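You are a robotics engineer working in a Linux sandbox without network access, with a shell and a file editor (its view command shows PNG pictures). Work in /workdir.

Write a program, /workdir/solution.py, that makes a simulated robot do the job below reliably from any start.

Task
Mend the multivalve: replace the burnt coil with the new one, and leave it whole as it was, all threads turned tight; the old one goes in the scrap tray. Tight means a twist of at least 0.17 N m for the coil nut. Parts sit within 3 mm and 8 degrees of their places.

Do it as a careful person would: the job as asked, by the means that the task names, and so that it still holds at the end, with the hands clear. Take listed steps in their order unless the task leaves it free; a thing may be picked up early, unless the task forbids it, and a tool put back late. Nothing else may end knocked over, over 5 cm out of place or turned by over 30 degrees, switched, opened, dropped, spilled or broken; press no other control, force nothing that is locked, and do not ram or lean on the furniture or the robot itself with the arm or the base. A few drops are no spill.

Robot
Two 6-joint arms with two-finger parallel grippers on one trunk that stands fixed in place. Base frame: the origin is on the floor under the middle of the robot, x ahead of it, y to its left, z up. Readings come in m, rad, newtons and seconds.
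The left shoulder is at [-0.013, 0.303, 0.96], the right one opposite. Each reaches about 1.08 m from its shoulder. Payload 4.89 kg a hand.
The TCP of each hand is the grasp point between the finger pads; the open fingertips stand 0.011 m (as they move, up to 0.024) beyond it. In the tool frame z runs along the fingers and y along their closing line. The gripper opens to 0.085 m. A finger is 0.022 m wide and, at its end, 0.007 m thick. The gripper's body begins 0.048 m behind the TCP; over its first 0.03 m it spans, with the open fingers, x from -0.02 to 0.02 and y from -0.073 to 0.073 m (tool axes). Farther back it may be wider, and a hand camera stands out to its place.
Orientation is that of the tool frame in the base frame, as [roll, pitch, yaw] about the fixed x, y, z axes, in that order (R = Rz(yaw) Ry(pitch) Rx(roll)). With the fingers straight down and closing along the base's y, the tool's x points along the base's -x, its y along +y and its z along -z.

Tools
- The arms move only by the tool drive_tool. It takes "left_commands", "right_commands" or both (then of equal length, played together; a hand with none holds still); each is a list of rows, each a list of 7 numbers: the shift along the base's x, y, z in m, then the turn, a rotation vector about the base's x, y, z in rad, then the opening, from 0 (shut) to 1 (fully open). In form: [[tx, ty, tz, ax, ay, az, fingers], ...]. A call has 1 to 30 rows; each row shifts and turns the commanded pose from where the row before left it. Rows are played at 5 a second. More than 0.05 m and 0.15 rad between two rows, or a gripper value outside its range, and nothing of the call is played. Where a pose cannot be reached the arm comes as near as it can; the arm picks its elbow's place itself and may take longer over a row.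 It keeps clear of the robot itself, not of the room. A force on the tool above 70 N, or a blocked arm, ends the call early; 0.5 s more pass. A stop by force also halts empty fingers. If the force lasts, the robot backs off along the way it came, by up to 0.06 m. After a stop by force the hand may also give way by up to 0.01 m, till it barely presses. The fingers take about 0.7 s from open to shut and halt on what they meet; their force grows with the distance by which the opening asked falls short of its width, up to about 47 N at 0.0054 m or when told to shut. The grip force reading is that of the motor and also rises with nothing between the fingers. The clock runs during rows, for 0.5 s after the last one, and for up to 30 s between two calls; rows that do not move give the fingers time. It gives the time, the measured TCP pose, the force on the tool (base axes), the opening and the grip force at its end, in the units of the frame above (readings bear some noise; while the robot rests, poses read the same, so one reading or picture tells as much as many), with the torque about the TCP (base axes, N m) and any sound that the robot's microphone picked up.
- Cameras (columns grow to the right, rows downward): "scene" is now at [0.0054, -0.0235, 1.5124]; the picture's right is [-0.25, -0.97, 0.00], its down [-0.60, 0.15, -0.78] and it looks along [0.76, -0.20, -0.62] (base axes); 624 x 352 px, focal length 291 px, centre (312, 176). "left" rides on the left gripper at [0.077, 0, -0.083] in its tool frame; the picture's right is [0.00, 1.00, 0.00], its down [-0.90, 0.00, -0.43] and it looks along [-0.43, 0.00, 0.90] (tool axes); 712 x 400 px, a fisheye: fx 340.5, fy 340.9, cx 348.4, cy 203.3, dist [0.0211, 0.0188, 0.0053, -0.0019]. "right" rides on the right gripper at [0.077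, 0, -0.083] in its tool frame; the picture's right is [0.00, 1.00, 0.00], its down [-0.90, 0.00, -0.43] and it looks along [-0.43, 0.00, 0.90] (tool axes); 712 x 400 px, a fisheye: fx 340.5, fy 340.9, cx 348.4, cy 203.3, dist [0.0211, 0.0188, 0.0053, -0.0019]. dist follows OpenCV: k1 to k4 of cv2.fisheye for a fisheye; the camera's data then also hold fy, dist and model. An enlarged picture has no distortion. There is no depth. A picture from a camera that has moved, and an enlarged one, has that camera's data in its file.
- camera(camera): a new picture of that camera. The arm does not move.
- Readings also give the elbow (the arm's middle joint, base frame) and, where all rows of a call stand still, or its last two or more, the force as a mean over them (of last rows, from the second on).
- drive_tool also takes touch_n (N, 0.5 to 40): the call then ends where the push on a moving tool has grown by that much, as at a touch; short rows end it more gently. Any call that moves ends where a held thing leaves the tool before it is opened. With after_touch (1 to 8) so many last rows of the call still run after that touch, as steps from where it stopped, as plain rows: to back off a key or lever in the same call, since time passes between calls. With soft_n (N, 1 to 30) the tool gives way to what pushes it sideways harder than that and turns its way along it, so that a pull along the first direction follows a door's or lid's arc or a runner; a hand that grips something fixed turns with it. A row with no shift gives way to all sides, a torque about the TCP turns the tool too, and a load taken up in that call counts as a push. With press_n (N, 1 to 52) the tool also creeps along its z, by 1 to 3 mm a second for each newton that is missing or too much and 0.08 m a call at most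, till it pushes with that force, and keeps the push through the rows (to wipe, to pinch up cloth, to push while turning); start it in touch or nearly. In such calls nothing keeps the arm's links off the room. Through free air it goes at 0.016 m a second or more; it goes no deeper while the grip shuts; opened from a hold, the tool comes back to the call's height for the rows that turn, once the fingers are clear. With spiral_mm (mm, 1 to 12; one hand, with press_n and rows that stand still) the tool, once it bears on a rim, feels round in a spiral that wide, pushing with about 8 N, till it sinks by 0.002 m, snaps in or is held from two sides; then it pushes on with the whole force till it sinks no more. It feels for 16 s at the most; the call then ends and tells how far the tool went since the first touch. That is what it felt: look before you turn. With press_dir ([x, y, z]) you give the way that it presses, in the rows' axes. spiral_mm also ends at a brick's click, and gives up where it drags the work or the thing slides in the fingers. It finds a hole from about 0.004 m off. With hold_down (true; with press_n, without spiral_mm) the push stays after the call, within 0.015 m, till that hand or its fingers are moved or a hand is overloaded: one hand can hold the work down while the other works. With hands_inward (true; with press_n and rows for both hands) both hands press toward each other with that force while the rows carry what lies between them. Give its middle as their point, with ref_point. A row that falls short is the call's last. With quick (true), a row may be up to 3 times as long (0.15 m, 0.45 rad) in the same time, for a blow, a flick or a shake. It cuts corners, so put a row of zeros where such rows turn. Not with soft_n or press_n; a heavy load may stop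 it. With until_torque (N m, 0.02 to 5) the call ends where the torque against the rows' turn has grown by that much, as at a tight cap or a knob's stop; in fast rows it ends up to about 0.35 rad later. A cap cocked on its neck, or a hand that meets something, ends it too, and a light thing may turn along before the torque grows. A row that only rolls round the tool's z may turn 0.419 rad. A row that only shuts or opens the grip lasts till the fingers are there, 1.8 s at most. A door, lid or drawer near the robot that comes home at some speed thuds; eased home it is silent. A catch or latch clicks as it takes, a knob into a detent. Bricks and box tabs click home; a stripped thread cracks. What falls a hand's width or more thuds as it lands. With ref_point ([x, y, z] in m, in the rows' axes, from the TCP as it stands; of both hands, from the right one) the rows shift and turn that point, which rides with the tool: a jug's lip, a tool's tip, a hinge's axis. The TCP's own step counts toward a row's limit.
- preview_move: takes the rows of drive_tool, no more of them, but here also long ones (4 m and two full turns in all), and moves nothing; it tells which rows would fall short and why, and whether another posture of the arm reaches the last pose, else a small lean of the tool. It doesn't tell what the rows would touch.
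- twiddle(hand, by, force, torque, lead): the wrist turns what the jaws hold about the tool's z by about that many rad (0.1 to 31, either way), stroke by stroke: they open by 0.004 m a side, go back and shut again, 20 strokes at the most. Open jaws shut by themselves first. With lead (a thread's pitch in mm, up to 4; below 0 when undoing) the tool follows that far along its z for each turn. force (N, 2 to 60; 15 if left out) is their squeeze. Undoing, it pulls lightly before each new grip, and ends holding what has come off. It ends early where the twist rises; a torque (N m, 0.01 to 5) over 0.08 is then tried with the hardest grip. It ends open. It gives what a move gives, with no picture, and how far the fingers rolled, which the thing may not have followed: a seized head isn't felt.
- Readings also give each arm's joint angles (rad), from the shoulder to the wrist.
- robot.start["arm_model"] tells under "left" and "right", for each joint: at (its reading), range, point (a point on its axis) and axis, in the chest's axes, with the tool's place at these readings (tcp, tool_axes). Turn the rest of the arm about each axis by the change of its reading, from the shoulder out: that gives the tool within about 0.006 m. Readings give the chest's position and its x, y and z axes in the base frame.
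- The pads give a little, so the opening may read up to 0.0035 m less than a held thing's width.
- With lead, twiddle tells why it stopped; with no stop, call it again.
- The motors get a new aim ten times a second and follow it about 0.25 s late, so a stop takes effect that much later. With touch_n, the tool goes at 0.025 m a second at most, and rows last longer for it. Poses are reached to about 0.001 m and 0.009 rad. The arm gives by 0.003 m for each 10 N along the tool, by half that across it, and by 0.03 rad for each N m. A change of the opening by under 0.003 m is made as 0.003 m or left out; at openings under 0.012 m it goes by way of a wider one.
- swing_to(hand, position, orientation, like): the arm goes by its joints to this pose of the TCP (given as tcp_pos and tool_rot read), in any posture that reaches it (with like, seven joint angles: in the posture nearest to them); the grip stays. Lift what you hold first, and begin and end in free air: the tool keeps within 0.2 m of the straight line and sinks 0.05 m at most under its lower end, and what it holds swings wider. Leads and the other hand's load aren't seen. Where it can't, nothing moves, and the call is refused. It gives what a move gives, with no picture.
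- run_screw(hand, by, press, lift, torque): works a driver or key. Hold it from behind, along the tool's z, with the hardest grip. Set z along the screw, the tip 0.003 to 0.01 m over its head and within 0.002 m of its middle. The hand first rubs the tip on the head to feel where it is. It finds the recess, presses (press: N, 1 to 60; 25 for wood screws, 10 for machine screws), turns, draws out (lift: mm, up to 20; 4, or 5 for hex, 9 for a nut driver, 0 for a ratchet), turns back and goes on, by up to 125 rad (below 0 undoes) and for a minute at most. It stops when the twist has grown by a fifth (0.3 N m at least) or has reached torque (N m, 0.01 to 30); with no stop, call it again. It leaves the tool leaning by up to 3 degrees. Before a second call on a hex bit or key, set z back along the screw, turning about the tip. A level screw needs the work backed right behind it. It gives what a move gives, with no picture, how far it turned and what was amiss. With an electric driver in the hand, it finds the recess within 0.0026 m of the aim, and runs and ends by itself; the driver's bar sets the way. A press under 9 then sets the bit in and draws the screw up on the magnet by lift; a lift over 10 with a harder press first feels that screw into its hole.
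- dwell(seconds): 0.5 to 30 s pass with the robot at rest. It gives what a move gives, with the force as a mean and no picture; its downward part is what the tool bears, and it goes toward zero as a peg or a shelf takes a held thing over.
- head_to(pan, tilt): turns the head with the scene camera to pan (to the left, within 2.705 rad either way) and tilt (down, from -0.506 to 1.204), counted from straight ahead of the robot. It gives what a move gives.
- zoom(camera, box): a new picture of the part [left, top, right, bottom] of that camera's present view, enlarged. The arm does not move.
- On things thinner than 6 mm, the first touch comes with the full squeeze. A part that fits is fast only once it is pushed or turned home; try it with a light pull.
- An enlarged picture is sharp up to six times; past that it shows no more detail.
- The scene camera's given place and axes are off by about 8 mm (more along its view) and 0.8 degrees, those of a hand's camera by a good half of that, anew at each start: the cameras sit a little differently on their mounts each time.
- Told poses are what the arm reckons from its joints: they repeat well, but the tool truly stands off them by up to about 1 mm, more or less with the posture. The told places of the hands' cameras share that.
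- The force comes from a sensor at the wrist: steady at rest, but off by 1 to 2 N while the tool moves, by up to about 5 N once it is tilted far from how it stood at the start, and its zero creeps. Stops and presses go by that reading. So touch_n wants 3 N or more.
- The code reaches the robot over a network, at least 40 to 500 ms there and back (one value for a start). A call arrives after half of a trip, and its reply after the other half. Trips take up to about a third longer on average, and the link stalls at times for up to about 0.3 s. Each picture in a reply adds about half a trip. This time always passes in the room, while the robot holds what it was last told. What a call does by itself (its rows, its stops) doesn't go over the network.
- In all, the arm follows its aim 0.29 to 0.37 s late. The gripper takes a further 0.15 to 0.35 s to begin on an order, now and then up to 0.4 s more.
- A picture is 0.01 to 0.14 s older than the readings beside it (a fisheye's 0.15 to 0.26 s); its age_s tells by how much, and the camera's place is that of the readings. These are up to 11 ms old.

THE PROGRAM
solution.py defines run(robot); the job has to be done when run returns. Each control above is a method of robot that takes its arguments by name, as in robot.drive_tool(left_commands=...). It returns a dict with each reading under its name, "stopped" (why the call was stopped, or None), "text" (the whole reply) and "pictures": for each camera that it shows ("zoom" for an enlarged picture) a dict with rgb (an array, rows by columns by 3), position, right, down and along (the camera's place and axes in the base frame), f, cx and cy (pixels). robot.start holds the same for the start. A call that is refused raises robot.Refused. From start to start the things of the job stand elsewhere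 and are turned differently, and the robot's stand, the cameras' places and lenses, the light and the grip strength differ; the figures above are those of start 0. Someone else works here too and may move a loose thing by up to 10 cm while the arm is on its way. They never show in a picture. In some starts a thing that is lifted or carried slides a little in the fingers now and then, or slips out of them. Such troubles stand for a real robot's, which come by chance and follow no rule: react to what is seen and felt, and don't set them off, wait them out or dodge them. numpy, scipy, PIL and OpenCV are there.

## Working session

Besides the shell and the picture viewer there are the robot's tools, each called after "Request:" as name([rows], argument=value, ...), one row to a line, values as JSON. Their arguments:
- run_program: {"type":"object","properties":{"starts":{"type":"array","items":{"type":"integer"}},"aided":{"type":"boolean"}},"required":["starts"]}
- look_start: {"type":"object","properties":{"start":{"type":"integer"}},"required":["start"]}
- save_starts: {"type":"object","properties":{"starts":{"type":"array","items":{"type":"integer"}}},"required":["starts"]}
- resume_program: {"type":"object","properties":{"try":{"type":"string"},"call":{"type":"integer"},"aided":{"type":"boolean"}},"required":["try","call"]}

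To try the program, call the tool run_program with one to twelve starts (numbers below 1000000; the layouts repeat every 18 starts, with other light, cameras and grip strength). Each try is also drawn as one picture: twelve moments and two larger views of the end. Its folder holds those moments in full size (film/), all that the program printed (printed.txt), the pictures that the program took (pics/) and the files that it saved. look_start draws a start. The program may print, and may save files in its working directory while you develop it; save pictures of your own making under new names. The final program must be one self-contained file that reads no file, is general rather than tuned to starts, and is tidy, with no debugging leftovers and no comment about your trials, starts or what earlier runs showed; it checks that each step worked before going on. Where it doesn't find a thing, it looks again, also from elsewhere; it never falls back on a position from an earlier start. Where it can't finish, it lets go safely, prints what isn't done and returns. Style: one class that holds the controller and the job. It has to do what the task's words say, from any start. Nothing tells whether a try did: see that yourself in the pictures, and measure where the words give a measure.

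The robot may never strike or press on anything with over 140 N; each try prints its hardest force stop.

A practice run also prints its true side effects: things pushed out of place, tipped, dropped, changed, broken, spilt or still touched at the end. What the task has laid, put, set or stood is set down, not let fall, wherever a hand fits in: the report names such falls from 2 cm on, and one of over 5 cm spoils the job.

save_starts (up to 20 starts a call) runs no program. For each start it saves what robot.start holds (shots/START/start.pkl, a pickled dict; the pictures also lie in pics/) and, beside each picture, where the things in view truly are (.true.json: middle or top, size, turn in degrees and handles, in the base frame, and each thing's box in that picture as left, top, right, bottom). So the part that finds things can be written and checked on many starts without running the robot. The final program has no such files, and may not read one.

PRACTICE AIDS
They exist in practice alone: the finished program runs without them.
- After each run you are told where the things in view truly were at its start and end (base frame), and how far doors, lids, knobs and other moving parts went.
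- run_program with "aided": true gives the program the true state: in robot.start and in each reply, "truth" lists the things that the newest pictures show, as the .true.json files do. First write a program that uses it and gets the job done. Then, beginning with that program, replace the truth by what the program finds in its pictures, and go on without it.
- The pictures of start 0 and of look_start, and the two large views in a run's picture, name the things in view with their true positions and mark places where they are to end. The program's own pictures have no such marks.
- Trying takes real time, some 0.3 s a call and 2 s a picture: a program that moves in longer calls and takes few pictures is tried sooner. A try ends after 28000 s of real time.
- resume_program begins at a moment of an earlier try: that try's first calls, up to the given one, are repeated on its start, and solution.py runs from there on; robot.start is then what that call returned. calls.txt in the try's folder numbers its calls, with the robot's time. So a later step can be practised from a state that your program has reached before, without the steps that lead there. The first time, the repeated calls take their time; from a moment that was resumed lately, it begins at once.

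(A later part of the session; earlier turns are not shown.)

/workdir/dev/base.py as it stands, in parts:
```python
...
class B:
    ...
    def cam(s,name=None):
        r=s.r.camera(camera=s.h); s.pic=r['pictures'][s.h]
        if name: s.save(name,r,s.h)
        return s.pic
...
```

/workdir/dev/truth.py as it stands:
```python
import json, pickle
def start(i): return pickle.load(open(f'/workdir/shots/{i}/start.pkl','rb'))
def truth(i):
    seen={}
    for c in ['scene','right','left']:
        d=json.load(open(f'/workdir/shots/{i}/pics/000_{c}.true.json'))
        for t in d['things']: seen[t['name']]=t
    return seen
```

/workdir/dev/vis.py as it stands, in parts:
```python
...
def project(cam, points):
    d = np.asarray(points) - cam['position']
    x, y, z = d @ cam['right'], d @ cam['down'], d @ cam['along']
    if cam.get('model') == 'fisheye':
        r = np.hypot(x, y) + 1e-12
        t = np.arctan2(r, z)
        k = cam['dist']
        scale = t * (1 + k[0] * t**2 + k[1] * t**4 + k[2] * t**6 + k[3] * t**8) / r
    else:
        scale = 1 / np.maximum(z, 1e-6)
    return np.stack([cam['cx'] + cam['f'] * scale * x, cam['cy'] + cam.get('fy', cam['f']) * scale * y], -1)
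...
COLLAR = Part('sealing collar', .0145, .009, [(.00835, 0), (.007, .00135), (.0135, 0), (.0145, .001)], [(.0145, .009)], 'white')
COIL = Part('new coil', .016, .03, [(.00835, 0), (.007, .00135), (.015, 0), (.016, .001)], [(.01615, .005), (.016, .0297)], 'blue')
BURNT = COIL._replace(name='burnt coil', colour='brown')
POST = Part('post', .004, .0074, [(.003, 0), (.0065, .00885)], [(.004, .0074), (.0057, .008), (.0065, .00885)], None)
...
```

View /workdir/dev/a.png

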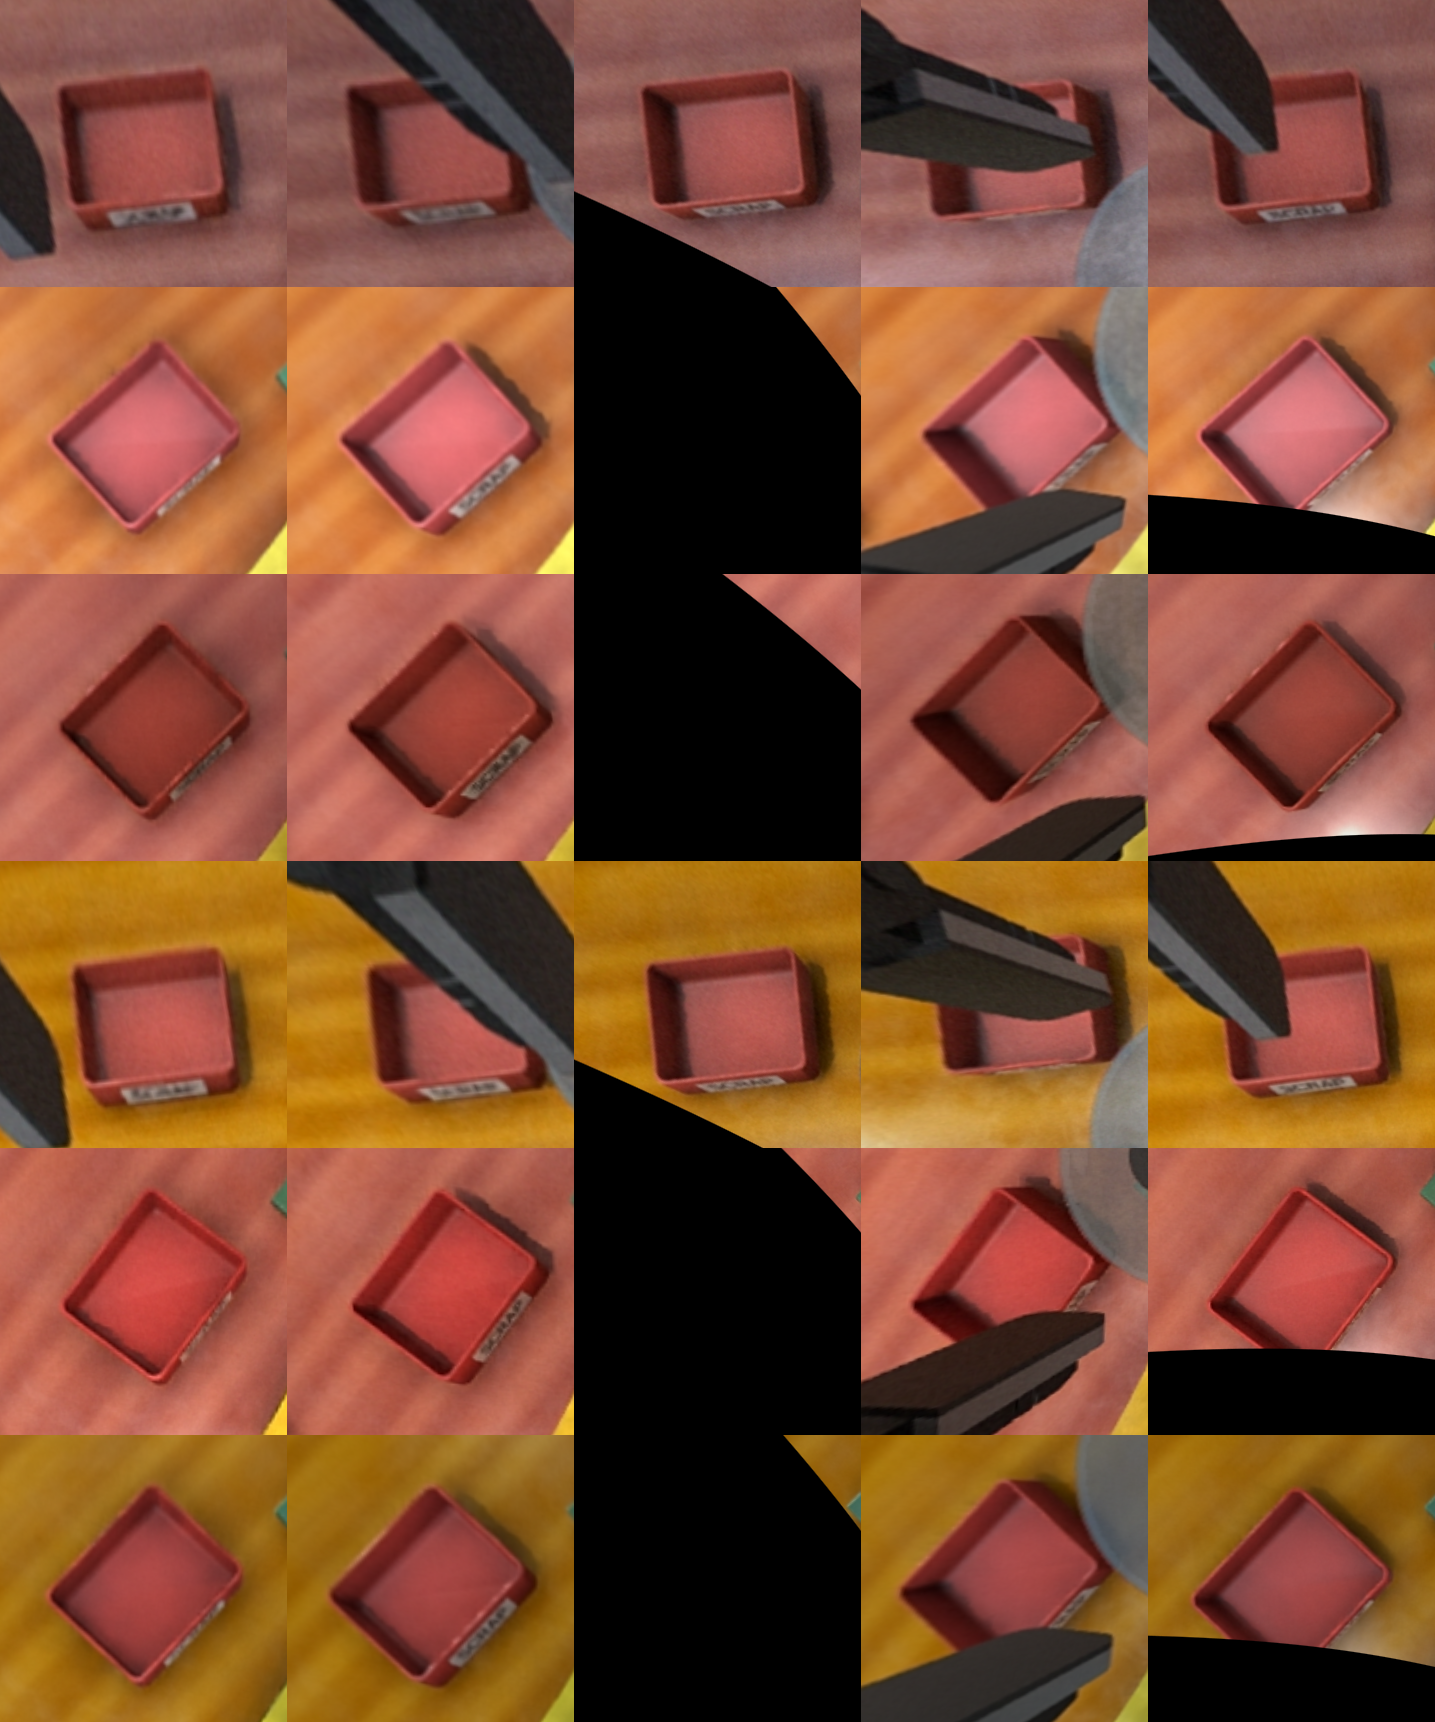

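```bash
cd /workdir; cat dev/e7.py | head -60; echo ------; cut -c1-230 runs/009_start1/printed.txt | tail -42; echo -----; cut -c1-260 runs/010_start1/printed.txt | tail -24; python3 - <<'E'
import sys; sys.path.insert(0,'dev')
import truth,numpy as np
o=[]
for i in range(18):
    T=truth.truth(i); c=np.array(T['housing lid']['centre']); b=np.array([0.06,0.42*np.sign(c[1])])
    o.append((i,round(float(np.linalg.norm(c[:2]-b)),3),round(float(np.linalg.norm(np.array(T['coil']['centre'][:2])-b)),3),round(float(np.linalg.norm(np.array(T['scrap']['top'][:2])-b)),3)))
print(o)
E
```

```text
def run(robot):
    b=B(robot,'left'); b.g=0
    post=np.array([0.7778,0.3642,0.883]); table=0.763
    P=0.00125
    def turn(a,step=0.3,still=0,**k):
        n=int(np.ceil(abs(a)/step)); d=a/n
        b.drive([[0,0,-d*P/2/np.pi if b.g==0 else 0,0,0,-d,b.g]]*n+[[0]*6+[b.g]]*still,**k); b.show('turn %.2f'%a); b.extra()
    b.grip(0.42); b.go(b.cp+[0,0,0.004]); turn(-2.6,0.4); b.grip(0); b.show()
    done=False
    for k in range(5):
        for i in range(4):
            turn(1.3,0.2,until_torque=0.15)
            if b.last['stopped']: done=True;break
        b.truth('coil nut')
        if done: break
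        b.grip(0.42); b.show('open')
        turn(-5.2,0.4)
        b.grip(0); b.show('shut')
    b.grip(0,3); b.show('still')
    b.grip(0.42); b.grip(0.42,3); b.show('open still'); b.truth('coil nut')
    b.go(R=down(0)); b.grip(0); b.grip(0,3); b.show('shut')
    for i in range(16):
        turn(0.05,still=3)
        if i%4==3: b.truth('coil nut')
------
turn 1.30 t=391.5 [0.7778, 0.3636, 0.8984] [3.136, 0.007, -3.012] F [-0.6, 0.6, -0.1] M [-0.07, -0.12, 0.01] w 0.0247 gf 39.7 stop None cmd-meas [ 0.3  0.  -0.1]
turn 1.30 t=393.6 [0.7779, 0.3639, 0.8981] [3.133, 0.004, 1.974] F [-0.2, -0.9, 0.2] M [0.17, -0.11, -0.01] w 0.0247 gf 39.8 stop None cmd-meas [ 0.2 -0.3 -0.1]
turn 1.30 t=396.6 [0.7786, 0.364, 0.8979] [3.136, 0.005, 0.674] F [-0.2, -0.5, -1.3] M [0.03, -0.08, -0.05] w 0.0247 gf 40.0 stop None cmd-meas [-0.5 -0.4 -0.1]
     T coil nut [0.778, 0.364, 0.877] 171.0 0 [0.025, 0.025, 0.012] [0.871, 0.883]
open t=398.9 [0.7783, 0.364, 0.8991] [3.136, 0.005, 0.674] F [-0.1, -0.3, 0.1] M [0.05, -0.04, -0.01] w 0.0356 gf 0.1 stop None cmd-meas [-0.2 -0.4 -1.3]
turn -5.20 t=402.2 [0.7783, 0.364, 0.8991] [3.138, 0.002, -0.41] F [-0.4, -0.1, -0.5] M [0.03, -0.08, -0.01] w 0.0356 gf 0.0 stop None cmd-meas [-0.2 -0.4 -1.3]
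shut t=403.8 [0.7783, 0.3638, 0.8991] [3.137, 0.002, -0.41] F [0.0, -1.1, -0.1] M [0.05, 0.03, -0.02] w 0.0239 gf 39.1 stop None cmd-meas [-0.2 -0.2 -1.3]
turn 1.30 t=405.9 [0.7782, 0.3636, 0.8989] [3.138, 0.004, -1.716] F [0.6, 0.0, -0.3] M [-0.03, 0.1, 0.02] w 0.0231 gf 39.6 stop None cmd-meas [-0.1  0.  -1.4]
turn 1.30 t=408.0 [0.7779, 0.3636, 0.8987] [3.136, 0.007, -3.01] F [0.1, -0.6, -0.3] M [0.11, -0.01, 0.0] w 0.0231 gf 39.6 stop None cmd-meas [ 0.2  0.  -1.5]
turn 1.30 t=410.1 [0.778, 0.3641, 0.8983] [3.133, 0.005, 1.974] F [-0.1, 0.1, -0.2] M [0.03, -0.06, 0.0] w 0.0231 gf 40.1 stop None cmd-meas [ 0.1 -0.5 -1.3]
turn 1.30 t=413.1 [0.7783, 0.3641, 0.898] [3.136, 0.002, 0.672] F [-0.7, 0.2, -2.4] M [-0.05, -0.14, -0.04] w 0.0231 gf 40.1 stop None cmd-meas [-0.2 -0.5 -1.3]
     T coil nut [0.778, 0.364, 0.876] -120.0 0 [0.025, 0.025, 0.012] [0.87, 0.882]
open t=415.6 [0.778, 0.3641, 0.8989] [3.136, 0.002, 0.672] F [0.0, -0.5, -0.8] M [0.07, -0.03, -0.03] w 0.0359 gf 0.0 stop None cmd-meas [ 0.1 -0.5 -2.2]
turn -5.20 t=418.9 [0.778, 0.3641, 0.8989] [3.137, 0.005, -0.412] F [-0.8, 0.2, 0.3] M [-0.03, -0.14, -0.01] w 0.0364 gf 0.1 stop None cmd-meas [ 0.1 -0.5 -2.2]
shut t=420.2 [0.778, 0.3641, 0.899] [3.137, 0.005, -0.41] F [-0.9, 0.4, 0.7] M [-0.08, -0.15, 0.0] w 0.0247 gf 40.2 stop None cmd-meas [ 0.1 -0.5 -2.3]
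turn 1.30 t=421.9 [0.7781, 0.3639, 0.8988] [3.138, 0.007, -1.185] F [-0.6, -0.8, -0.2] M [0.1, -0.13, -0.14] w 0.0244 gf 40.1 stop stopped in row 6 (left hand): the torque grew by the amount asked; the commanded pose is now the me
   >> ['stopped in row 6 (left hand): the torque grew by the amount asked; the commanded pose is now the measured one']
     T coil nut [0.778, 0.364, 0.876] -167.0 0 [0.025, 0.025, 0.012] [0.87, 0.882]
still t=423.3 [0.7781, 0.364, 0.8988] [3.138, 0.006, -1.175] F [-0.1, -1.2, -0.2] M [0.1, 0.11, 0.01] w 0.0244 gf 39.9 stop None cmd-meas [ 0.  -0.1  0. ]
open still t=426.0 [0.7781, 0.364, 0.8988] [3.138, 0.006, -1.175] F [-0.1, -1.0, -0.6] M [0.16, -0.07, -0.03] w 0.0356 gf 0.1 stop None cmd-meas [ 0.  -0.1  0. ]
     T coil nut [0.778, 0.364, 0.876] -167.0 0 [0.025, 0.025, 0.012] [0.87, 0.882]
shut t=432.8 [0.7781, 0.3639, 0.8987] [3.136, 0.002, -3.133] F [0.2, -1.4, -0.2] M [0.3, 0.01, -0.17] w 0.0244 gf 40.1 stop None cmd-meas [0.  0.  0.1]
turn 0.05 t=434.3 [0.7782, 0.3639, 0.8987] [3.14, -0.005, 3.101] F [-1.0, -0.2, 0.0] M [0.15, -0.06, -0.03] w 0.0239 gf 39.6 stop None cmd-meas [-0.1  0.   0.1]
turn 0.05 t=435.8 [0.7782, 0.3639, 0.8987] [3.14, -0.005, 3.051] F [0.2, -0.7, -0.4] M [-0.01, -0.08, -0.23] w 0.0237 gf 39.9 stop None cmd-meas [-0.1  0.   0.1]
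turn 0.05 t=437.3 [0.7782, 0.364, 0.8987] [-3.138, 0.0, 3.004] F [0.7, 0.2, -0.3] M [0.02, -0.01, -0.01] w 0.0231 gf 40.2 stop None cmd-meas [-0.1 -0.1  0.1]
turn 0.05 t=438.8 [0.7782, 0.364, 0.8987] [-3.14, 0.0, 2.959] F [-0.3, -0.5, 0.1] M [0.06, -0.14, 0.26] w 0.0231 gf 40.3 stop None cmd-meas [-0.1 -0.1  0.1]
     T coil nut [0.778, 0.364, 0.876] -167.0 0 [0.025, 0.025, 0.012] [0.87, 0.882]
turn 0.05 t=440.4 [0.7782, 0.364, 0.8987] [-3.14, 0.0, 2.913] F [0.6, -0.9, 0.0] M [0.06, 0.03, 0.31] w 0.0231 gf 39.5 stop None cmd-meas [-0.1 -0.1  0.1]
turn 0.05 t=441.9 [0.7782, 0.3639, 0.8986] [-3.14, 0.0, 2.861] F [0.5, -0.3, 0.3] M [0.15, -0.16, 0.38] w 0.0237 gf 40.3 stop None cmd-meas [-0.1  0.   0.1]
turn 0.05 t=443.4 [0.7782, 0.3639, 0.8986] [-3.14, 0.0, 2.815] F [0.8, -0.3, 0.0] M [-0.01, -0.09, 0.57] w 0.0237 gf 39.8 stop None cmd-meas [-0.1  0.   0.1]
turn 0.05 t=445.0 [0.7782, 0.3639, 0.8986] [-3.14, 0.0, 2.764] F [-1.4, -0.8, 1.7] M [0.05, 0.04, 0.34] w 0.0239 gf 39.9 stop None cmd-meas [-0.1  0.   0.1]
     T coil nut [0.778, 0.364, 0.876] -173.0 0 [0.025, 0.025, 0.012] [0.87, 0.882]
turn 0.05 t=446.5 [0.7782, 0.3639, 0.8986] [-3.14, 0.0, 2.711] F [-1.7, -0.6, 0.8] M [0.08, -0.1, 0.25] w 0.0239 gf 40.2 stop None cmd-meas [-0.1  0.   0.1]
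turn 0.05 t=448.1 [0.7782, 0.3639, 0.8986] [-3.139, 0.0, 2.665] F [-1.0, -1.3, 0.7] M [0.24, -0.09, 0.33] w 0.0244 gf 40.1 stop None cmd-meas [-0.1  0.   0.1]
turn 0.05 t=449.6 [0.7782, 0.3639, 0.8985] [-3.141, 0.0, 2.609] F [-0.9, -1.0, 0.7] M [0.16, 0.0, 0.21] w 0.0247 gf 40.3 stop None cmd-meas [-0.1  0.   0.2]
turn 0.05 t=451.1 [0.7781, 0.3639, 0.8985] [-3.142, 0.0, 2.562] F [-0.9, -1.1, 1.3] M [0.16, 0.03, 0.19] w 0.0247 gf 39.9 stop None cmd-meas [0.  0.  0.2]
     T coil nut [0.778, 0.364, 0.876] -175.0 0 [0.025, 0.025, 0.012] [0.87, 0.882]
turn 0.05 t=452.6 [0.7781, 0.3639, 0.8985] [-3.141, 0.0, 2.508] F [-1.0, -0.2, 1.1] M [-0.05, 0.02, 0.21] w 0.0247 gf 40.0 stop None cmd-meas [0.  0.  0.2]
turn 0.05 t=454.2 [0.7781, 0.3639, 0.8985] [3.14, 0.0, 2.461] F [-1.5, -0.6, 0.6] M [0.13, -0.11, 0.16] w 0.0247 gf 40.5 stop None cmd-meas [0.  0.  0.2]
turn 0.05 t=455.7 [0.7781, 0.3639, 0.8984] [3.14, -0.002, 2.406] F [-1.4, -0.5, 1.2] M [0.06, -0.06, 0.11] w 0.0247 gf 40.1 stop None cmd-meas [0.  0.  0.3]
turn 0.05 t=457.2 [0.7781, 0.3639, 0.8984] [3.14, -0.002, 2.356] F [-0.8, -0.5, 1.1] M [0.1, -0.03, 0.06] w 0.0247 gf 39.6 stop None cmd-meas [0.  0.  0.2]
     T coil nut [0.778, 0.364, 0.876] -175.0 0 [0.025, 0.025, 0.012] [0.87, 0.882]
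-----
push t=102.4 [0.7907, 0.3523, 0.9154] [-3.142, 0.007, 3.14] F [-4.1, -0.1, 13.4] M [0.07, -0.09, -0.01] w 0.0299 gf 39.7 stop None cmd-meas [ 1.3  0.  -6.8]
push t=103.7 [0.7908, 0.3524, 0.9152] [-3.14, 0.005, 3.14] F [-4.7, 0.0, 17.7] M [0.0, -0.06, -0.01] w 0.0299 gf 39.6 stop None cmd-meas [ 1.2 -0.1 -8.6]
push t=105.0 [0.7909, 0.3524, 0.915] [-3.14, 0.004, 3.14] F [-4.6, -0.2, 21.5] M [0.03, 0.1, 0.0] w 0.0299 gf 39.9 stop None cmd-meas [  1.1  -0.1 -10.4]
push t=106.3 [0.7895, 0.3524, 0.9144] [-3.141, 0.007, 3.14] F [-9.7, -0.1, 24.9] M [0.03, -0.04, -0.05] w 0.0299 gf 39.9 stop None cmd-meas [  2.5  -0.1 -11.8]
   >> ['heard: snap']
push t=107.6 [0.7895, 0.3524, 0.9144] [3.141, 0.005, 3.14] F [-10.3, 1.3, 28.2] M [0.02, 0.03, -0.02] w 0.0299 gf 39.6 stop None cmd-meas [  2.5  -0.1 -13.8]
     T housing lid [0.79, 0.353, 0.865] -41.0 0 [0.116, 0.116, 0.08] [0.825, 0.906]
up t=112.6 [0.7914, 0.3526, 0.9391] [-3.142, 0.001, 3.14] F [-1.1, -0.4, -1.7] M [0.05, -0.16, -0.04] w 0.0299 gf 40.2 stop None cmd-meas [-1.9 -0.2 15.3]
   >> ['heard: pop']
off 0.0030 t=113.5 [0.7927, 0.3529, 0.9349] [-3.142, 0.001, 3.14] F [-0.3, -0.5, -1.2] M [0.06, -0.05, -0.02] w 0.0299 gf 39.3 stop None cmd-meas [-0.2 -0.4 -0.6]
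touch t=118.5 [0.7925, 0.3527, 0.9163] [-3.142, 0.001, 3.14] F [0.0, -0.2, 0.7] M [0.02, 0.01, -0.02] w 0.0299 gf 40.0 stop stopped in row 22 (left hand): the force on the tool changed by as much as was asked; the commanded pose now lies on the row's line, as 
   >> ["stopped in row 22 (left hand): the force on the tool changed by as much as was asked; the commanded pose now lies on the row's line, as far along as the tool got"]
push t=119.8 [0.7923, 0.3527, 0.9162] [-3.141, 0.005, 3.14] F [-0.6, -0.2, 3.8] M [0.02, -0.02, -0.01] w 0.0299 gf 39.9 stop None cmd-meas [ 0.2  0.  -1.9]
push t=121.1 [0.7922, 0.3526, 0.916] [-3.141, 0.007, 3.14] F [-1.7, -0.2, 7.5] M [0.04, -0.07, -0.02] w 0.0299 gf 39.9 stop None cmd-meas [ 0.3  0.1 -3.7]
push t=122.4 [0.7918, 0.3522, 0.9158] [3.14, 0.009, 3.14] F [-3.4, 0.3, 11.0] M [-0.02, -0.08, -0.02] w 0.0299 gf 40.0 stop None cmd-meas [ 0.7  0.5 -5.5]
push t=123.7 [0.7916, 0.3521, 0.9153] [3.14, 0.007, 3.14] F [-3.8, 0.2, 12.9] M [0.08, -0.03, -0.01] w 0.0299 gf 39.5 stop None cmd-meas [ 0.9  0.6 -7. ]
push t=125.0 [0.7916, 0.3521, 0.9151] [3.138, 0.005, 3.14] F [-7.8, 1.1, 18.2] M [0.05, 0.09, 0.0] w 0.0299 gf 39.9 stop None cmd-meas [ 0.9  0.6 -8.8]
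push t=126.5 [0.7915, 0.3521, 0.915] [3.139, 0.005, -3.142] F [-8.3, 1.2, 22.0] M [0.03, 0.16, 0.01] w 0.0299 gf 40.0 stop None cmd-meas [  1.    0.6 -10.7]
push t=127.8 [0.79, 0.3525, 0.9141] [3.14, 0.002, 3.14] F [-12.5, 1.3, 24.5] M [-0.01, 0.22, -0.01] w 0.0299 gf 39.4 stop None cmd-meas [  2.5   0.2 -11.8]
   >> ['heard: snap']
push t=129.1 [0.79, 0.3525, 0.9141] [3.14, 0.002, 3.14] F [-12.8, 0.6, 28.4] M [0.03, 0.26, 0.0] w 0.0299 gf 39.8 stop None cmd-meas [  2.5   0.2 -13.8]
     T housing lid [0.79, 0.353, 0.865] -41.0 0 [0.116, 0.116, 0.08] [0.825, 0.906]
up t=134.1 [0.7926, 0.352, 0.9393] [3.141, 0.002, 3.14] F [-0.3, -0.5, -1.8] M [0.07, -0.03, -0.03] w 0.0299 gf 40.0 stop None cmd-meas [-2.6  0.5 14.8]
   >> ['heard: pop']
[(0, 0.756, 0.77, 0.88), (1, 0.733, 0.86, 0.66), (2, 0.843, 1.0, 0.763), (3, 0.76, 0.885, 0.878), (4, 0.774, 1.022, 0.691), (5, 0.707, 0.831, 0.663), (6, 0.846, 0.949, 0.752), (7, 0.761, 0.72, 0.885), (8, 0.65, 0.791, 0.614), (9, 0.859, 0.959, 0.769), (10, 0.706, 0.866, 0.643), (11, 0.655, 0.841, 0.612), (12, 0.835, 0.811, 0.753), (13, 0.748, 0.869, 0.873), (14, 0.827, 0.897, 0.732), (15, 0.792, 0.982, 0.715), (16, 0.793, 0.917, 0.698), (17, 0.665, 0.63, 0.622)]
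```

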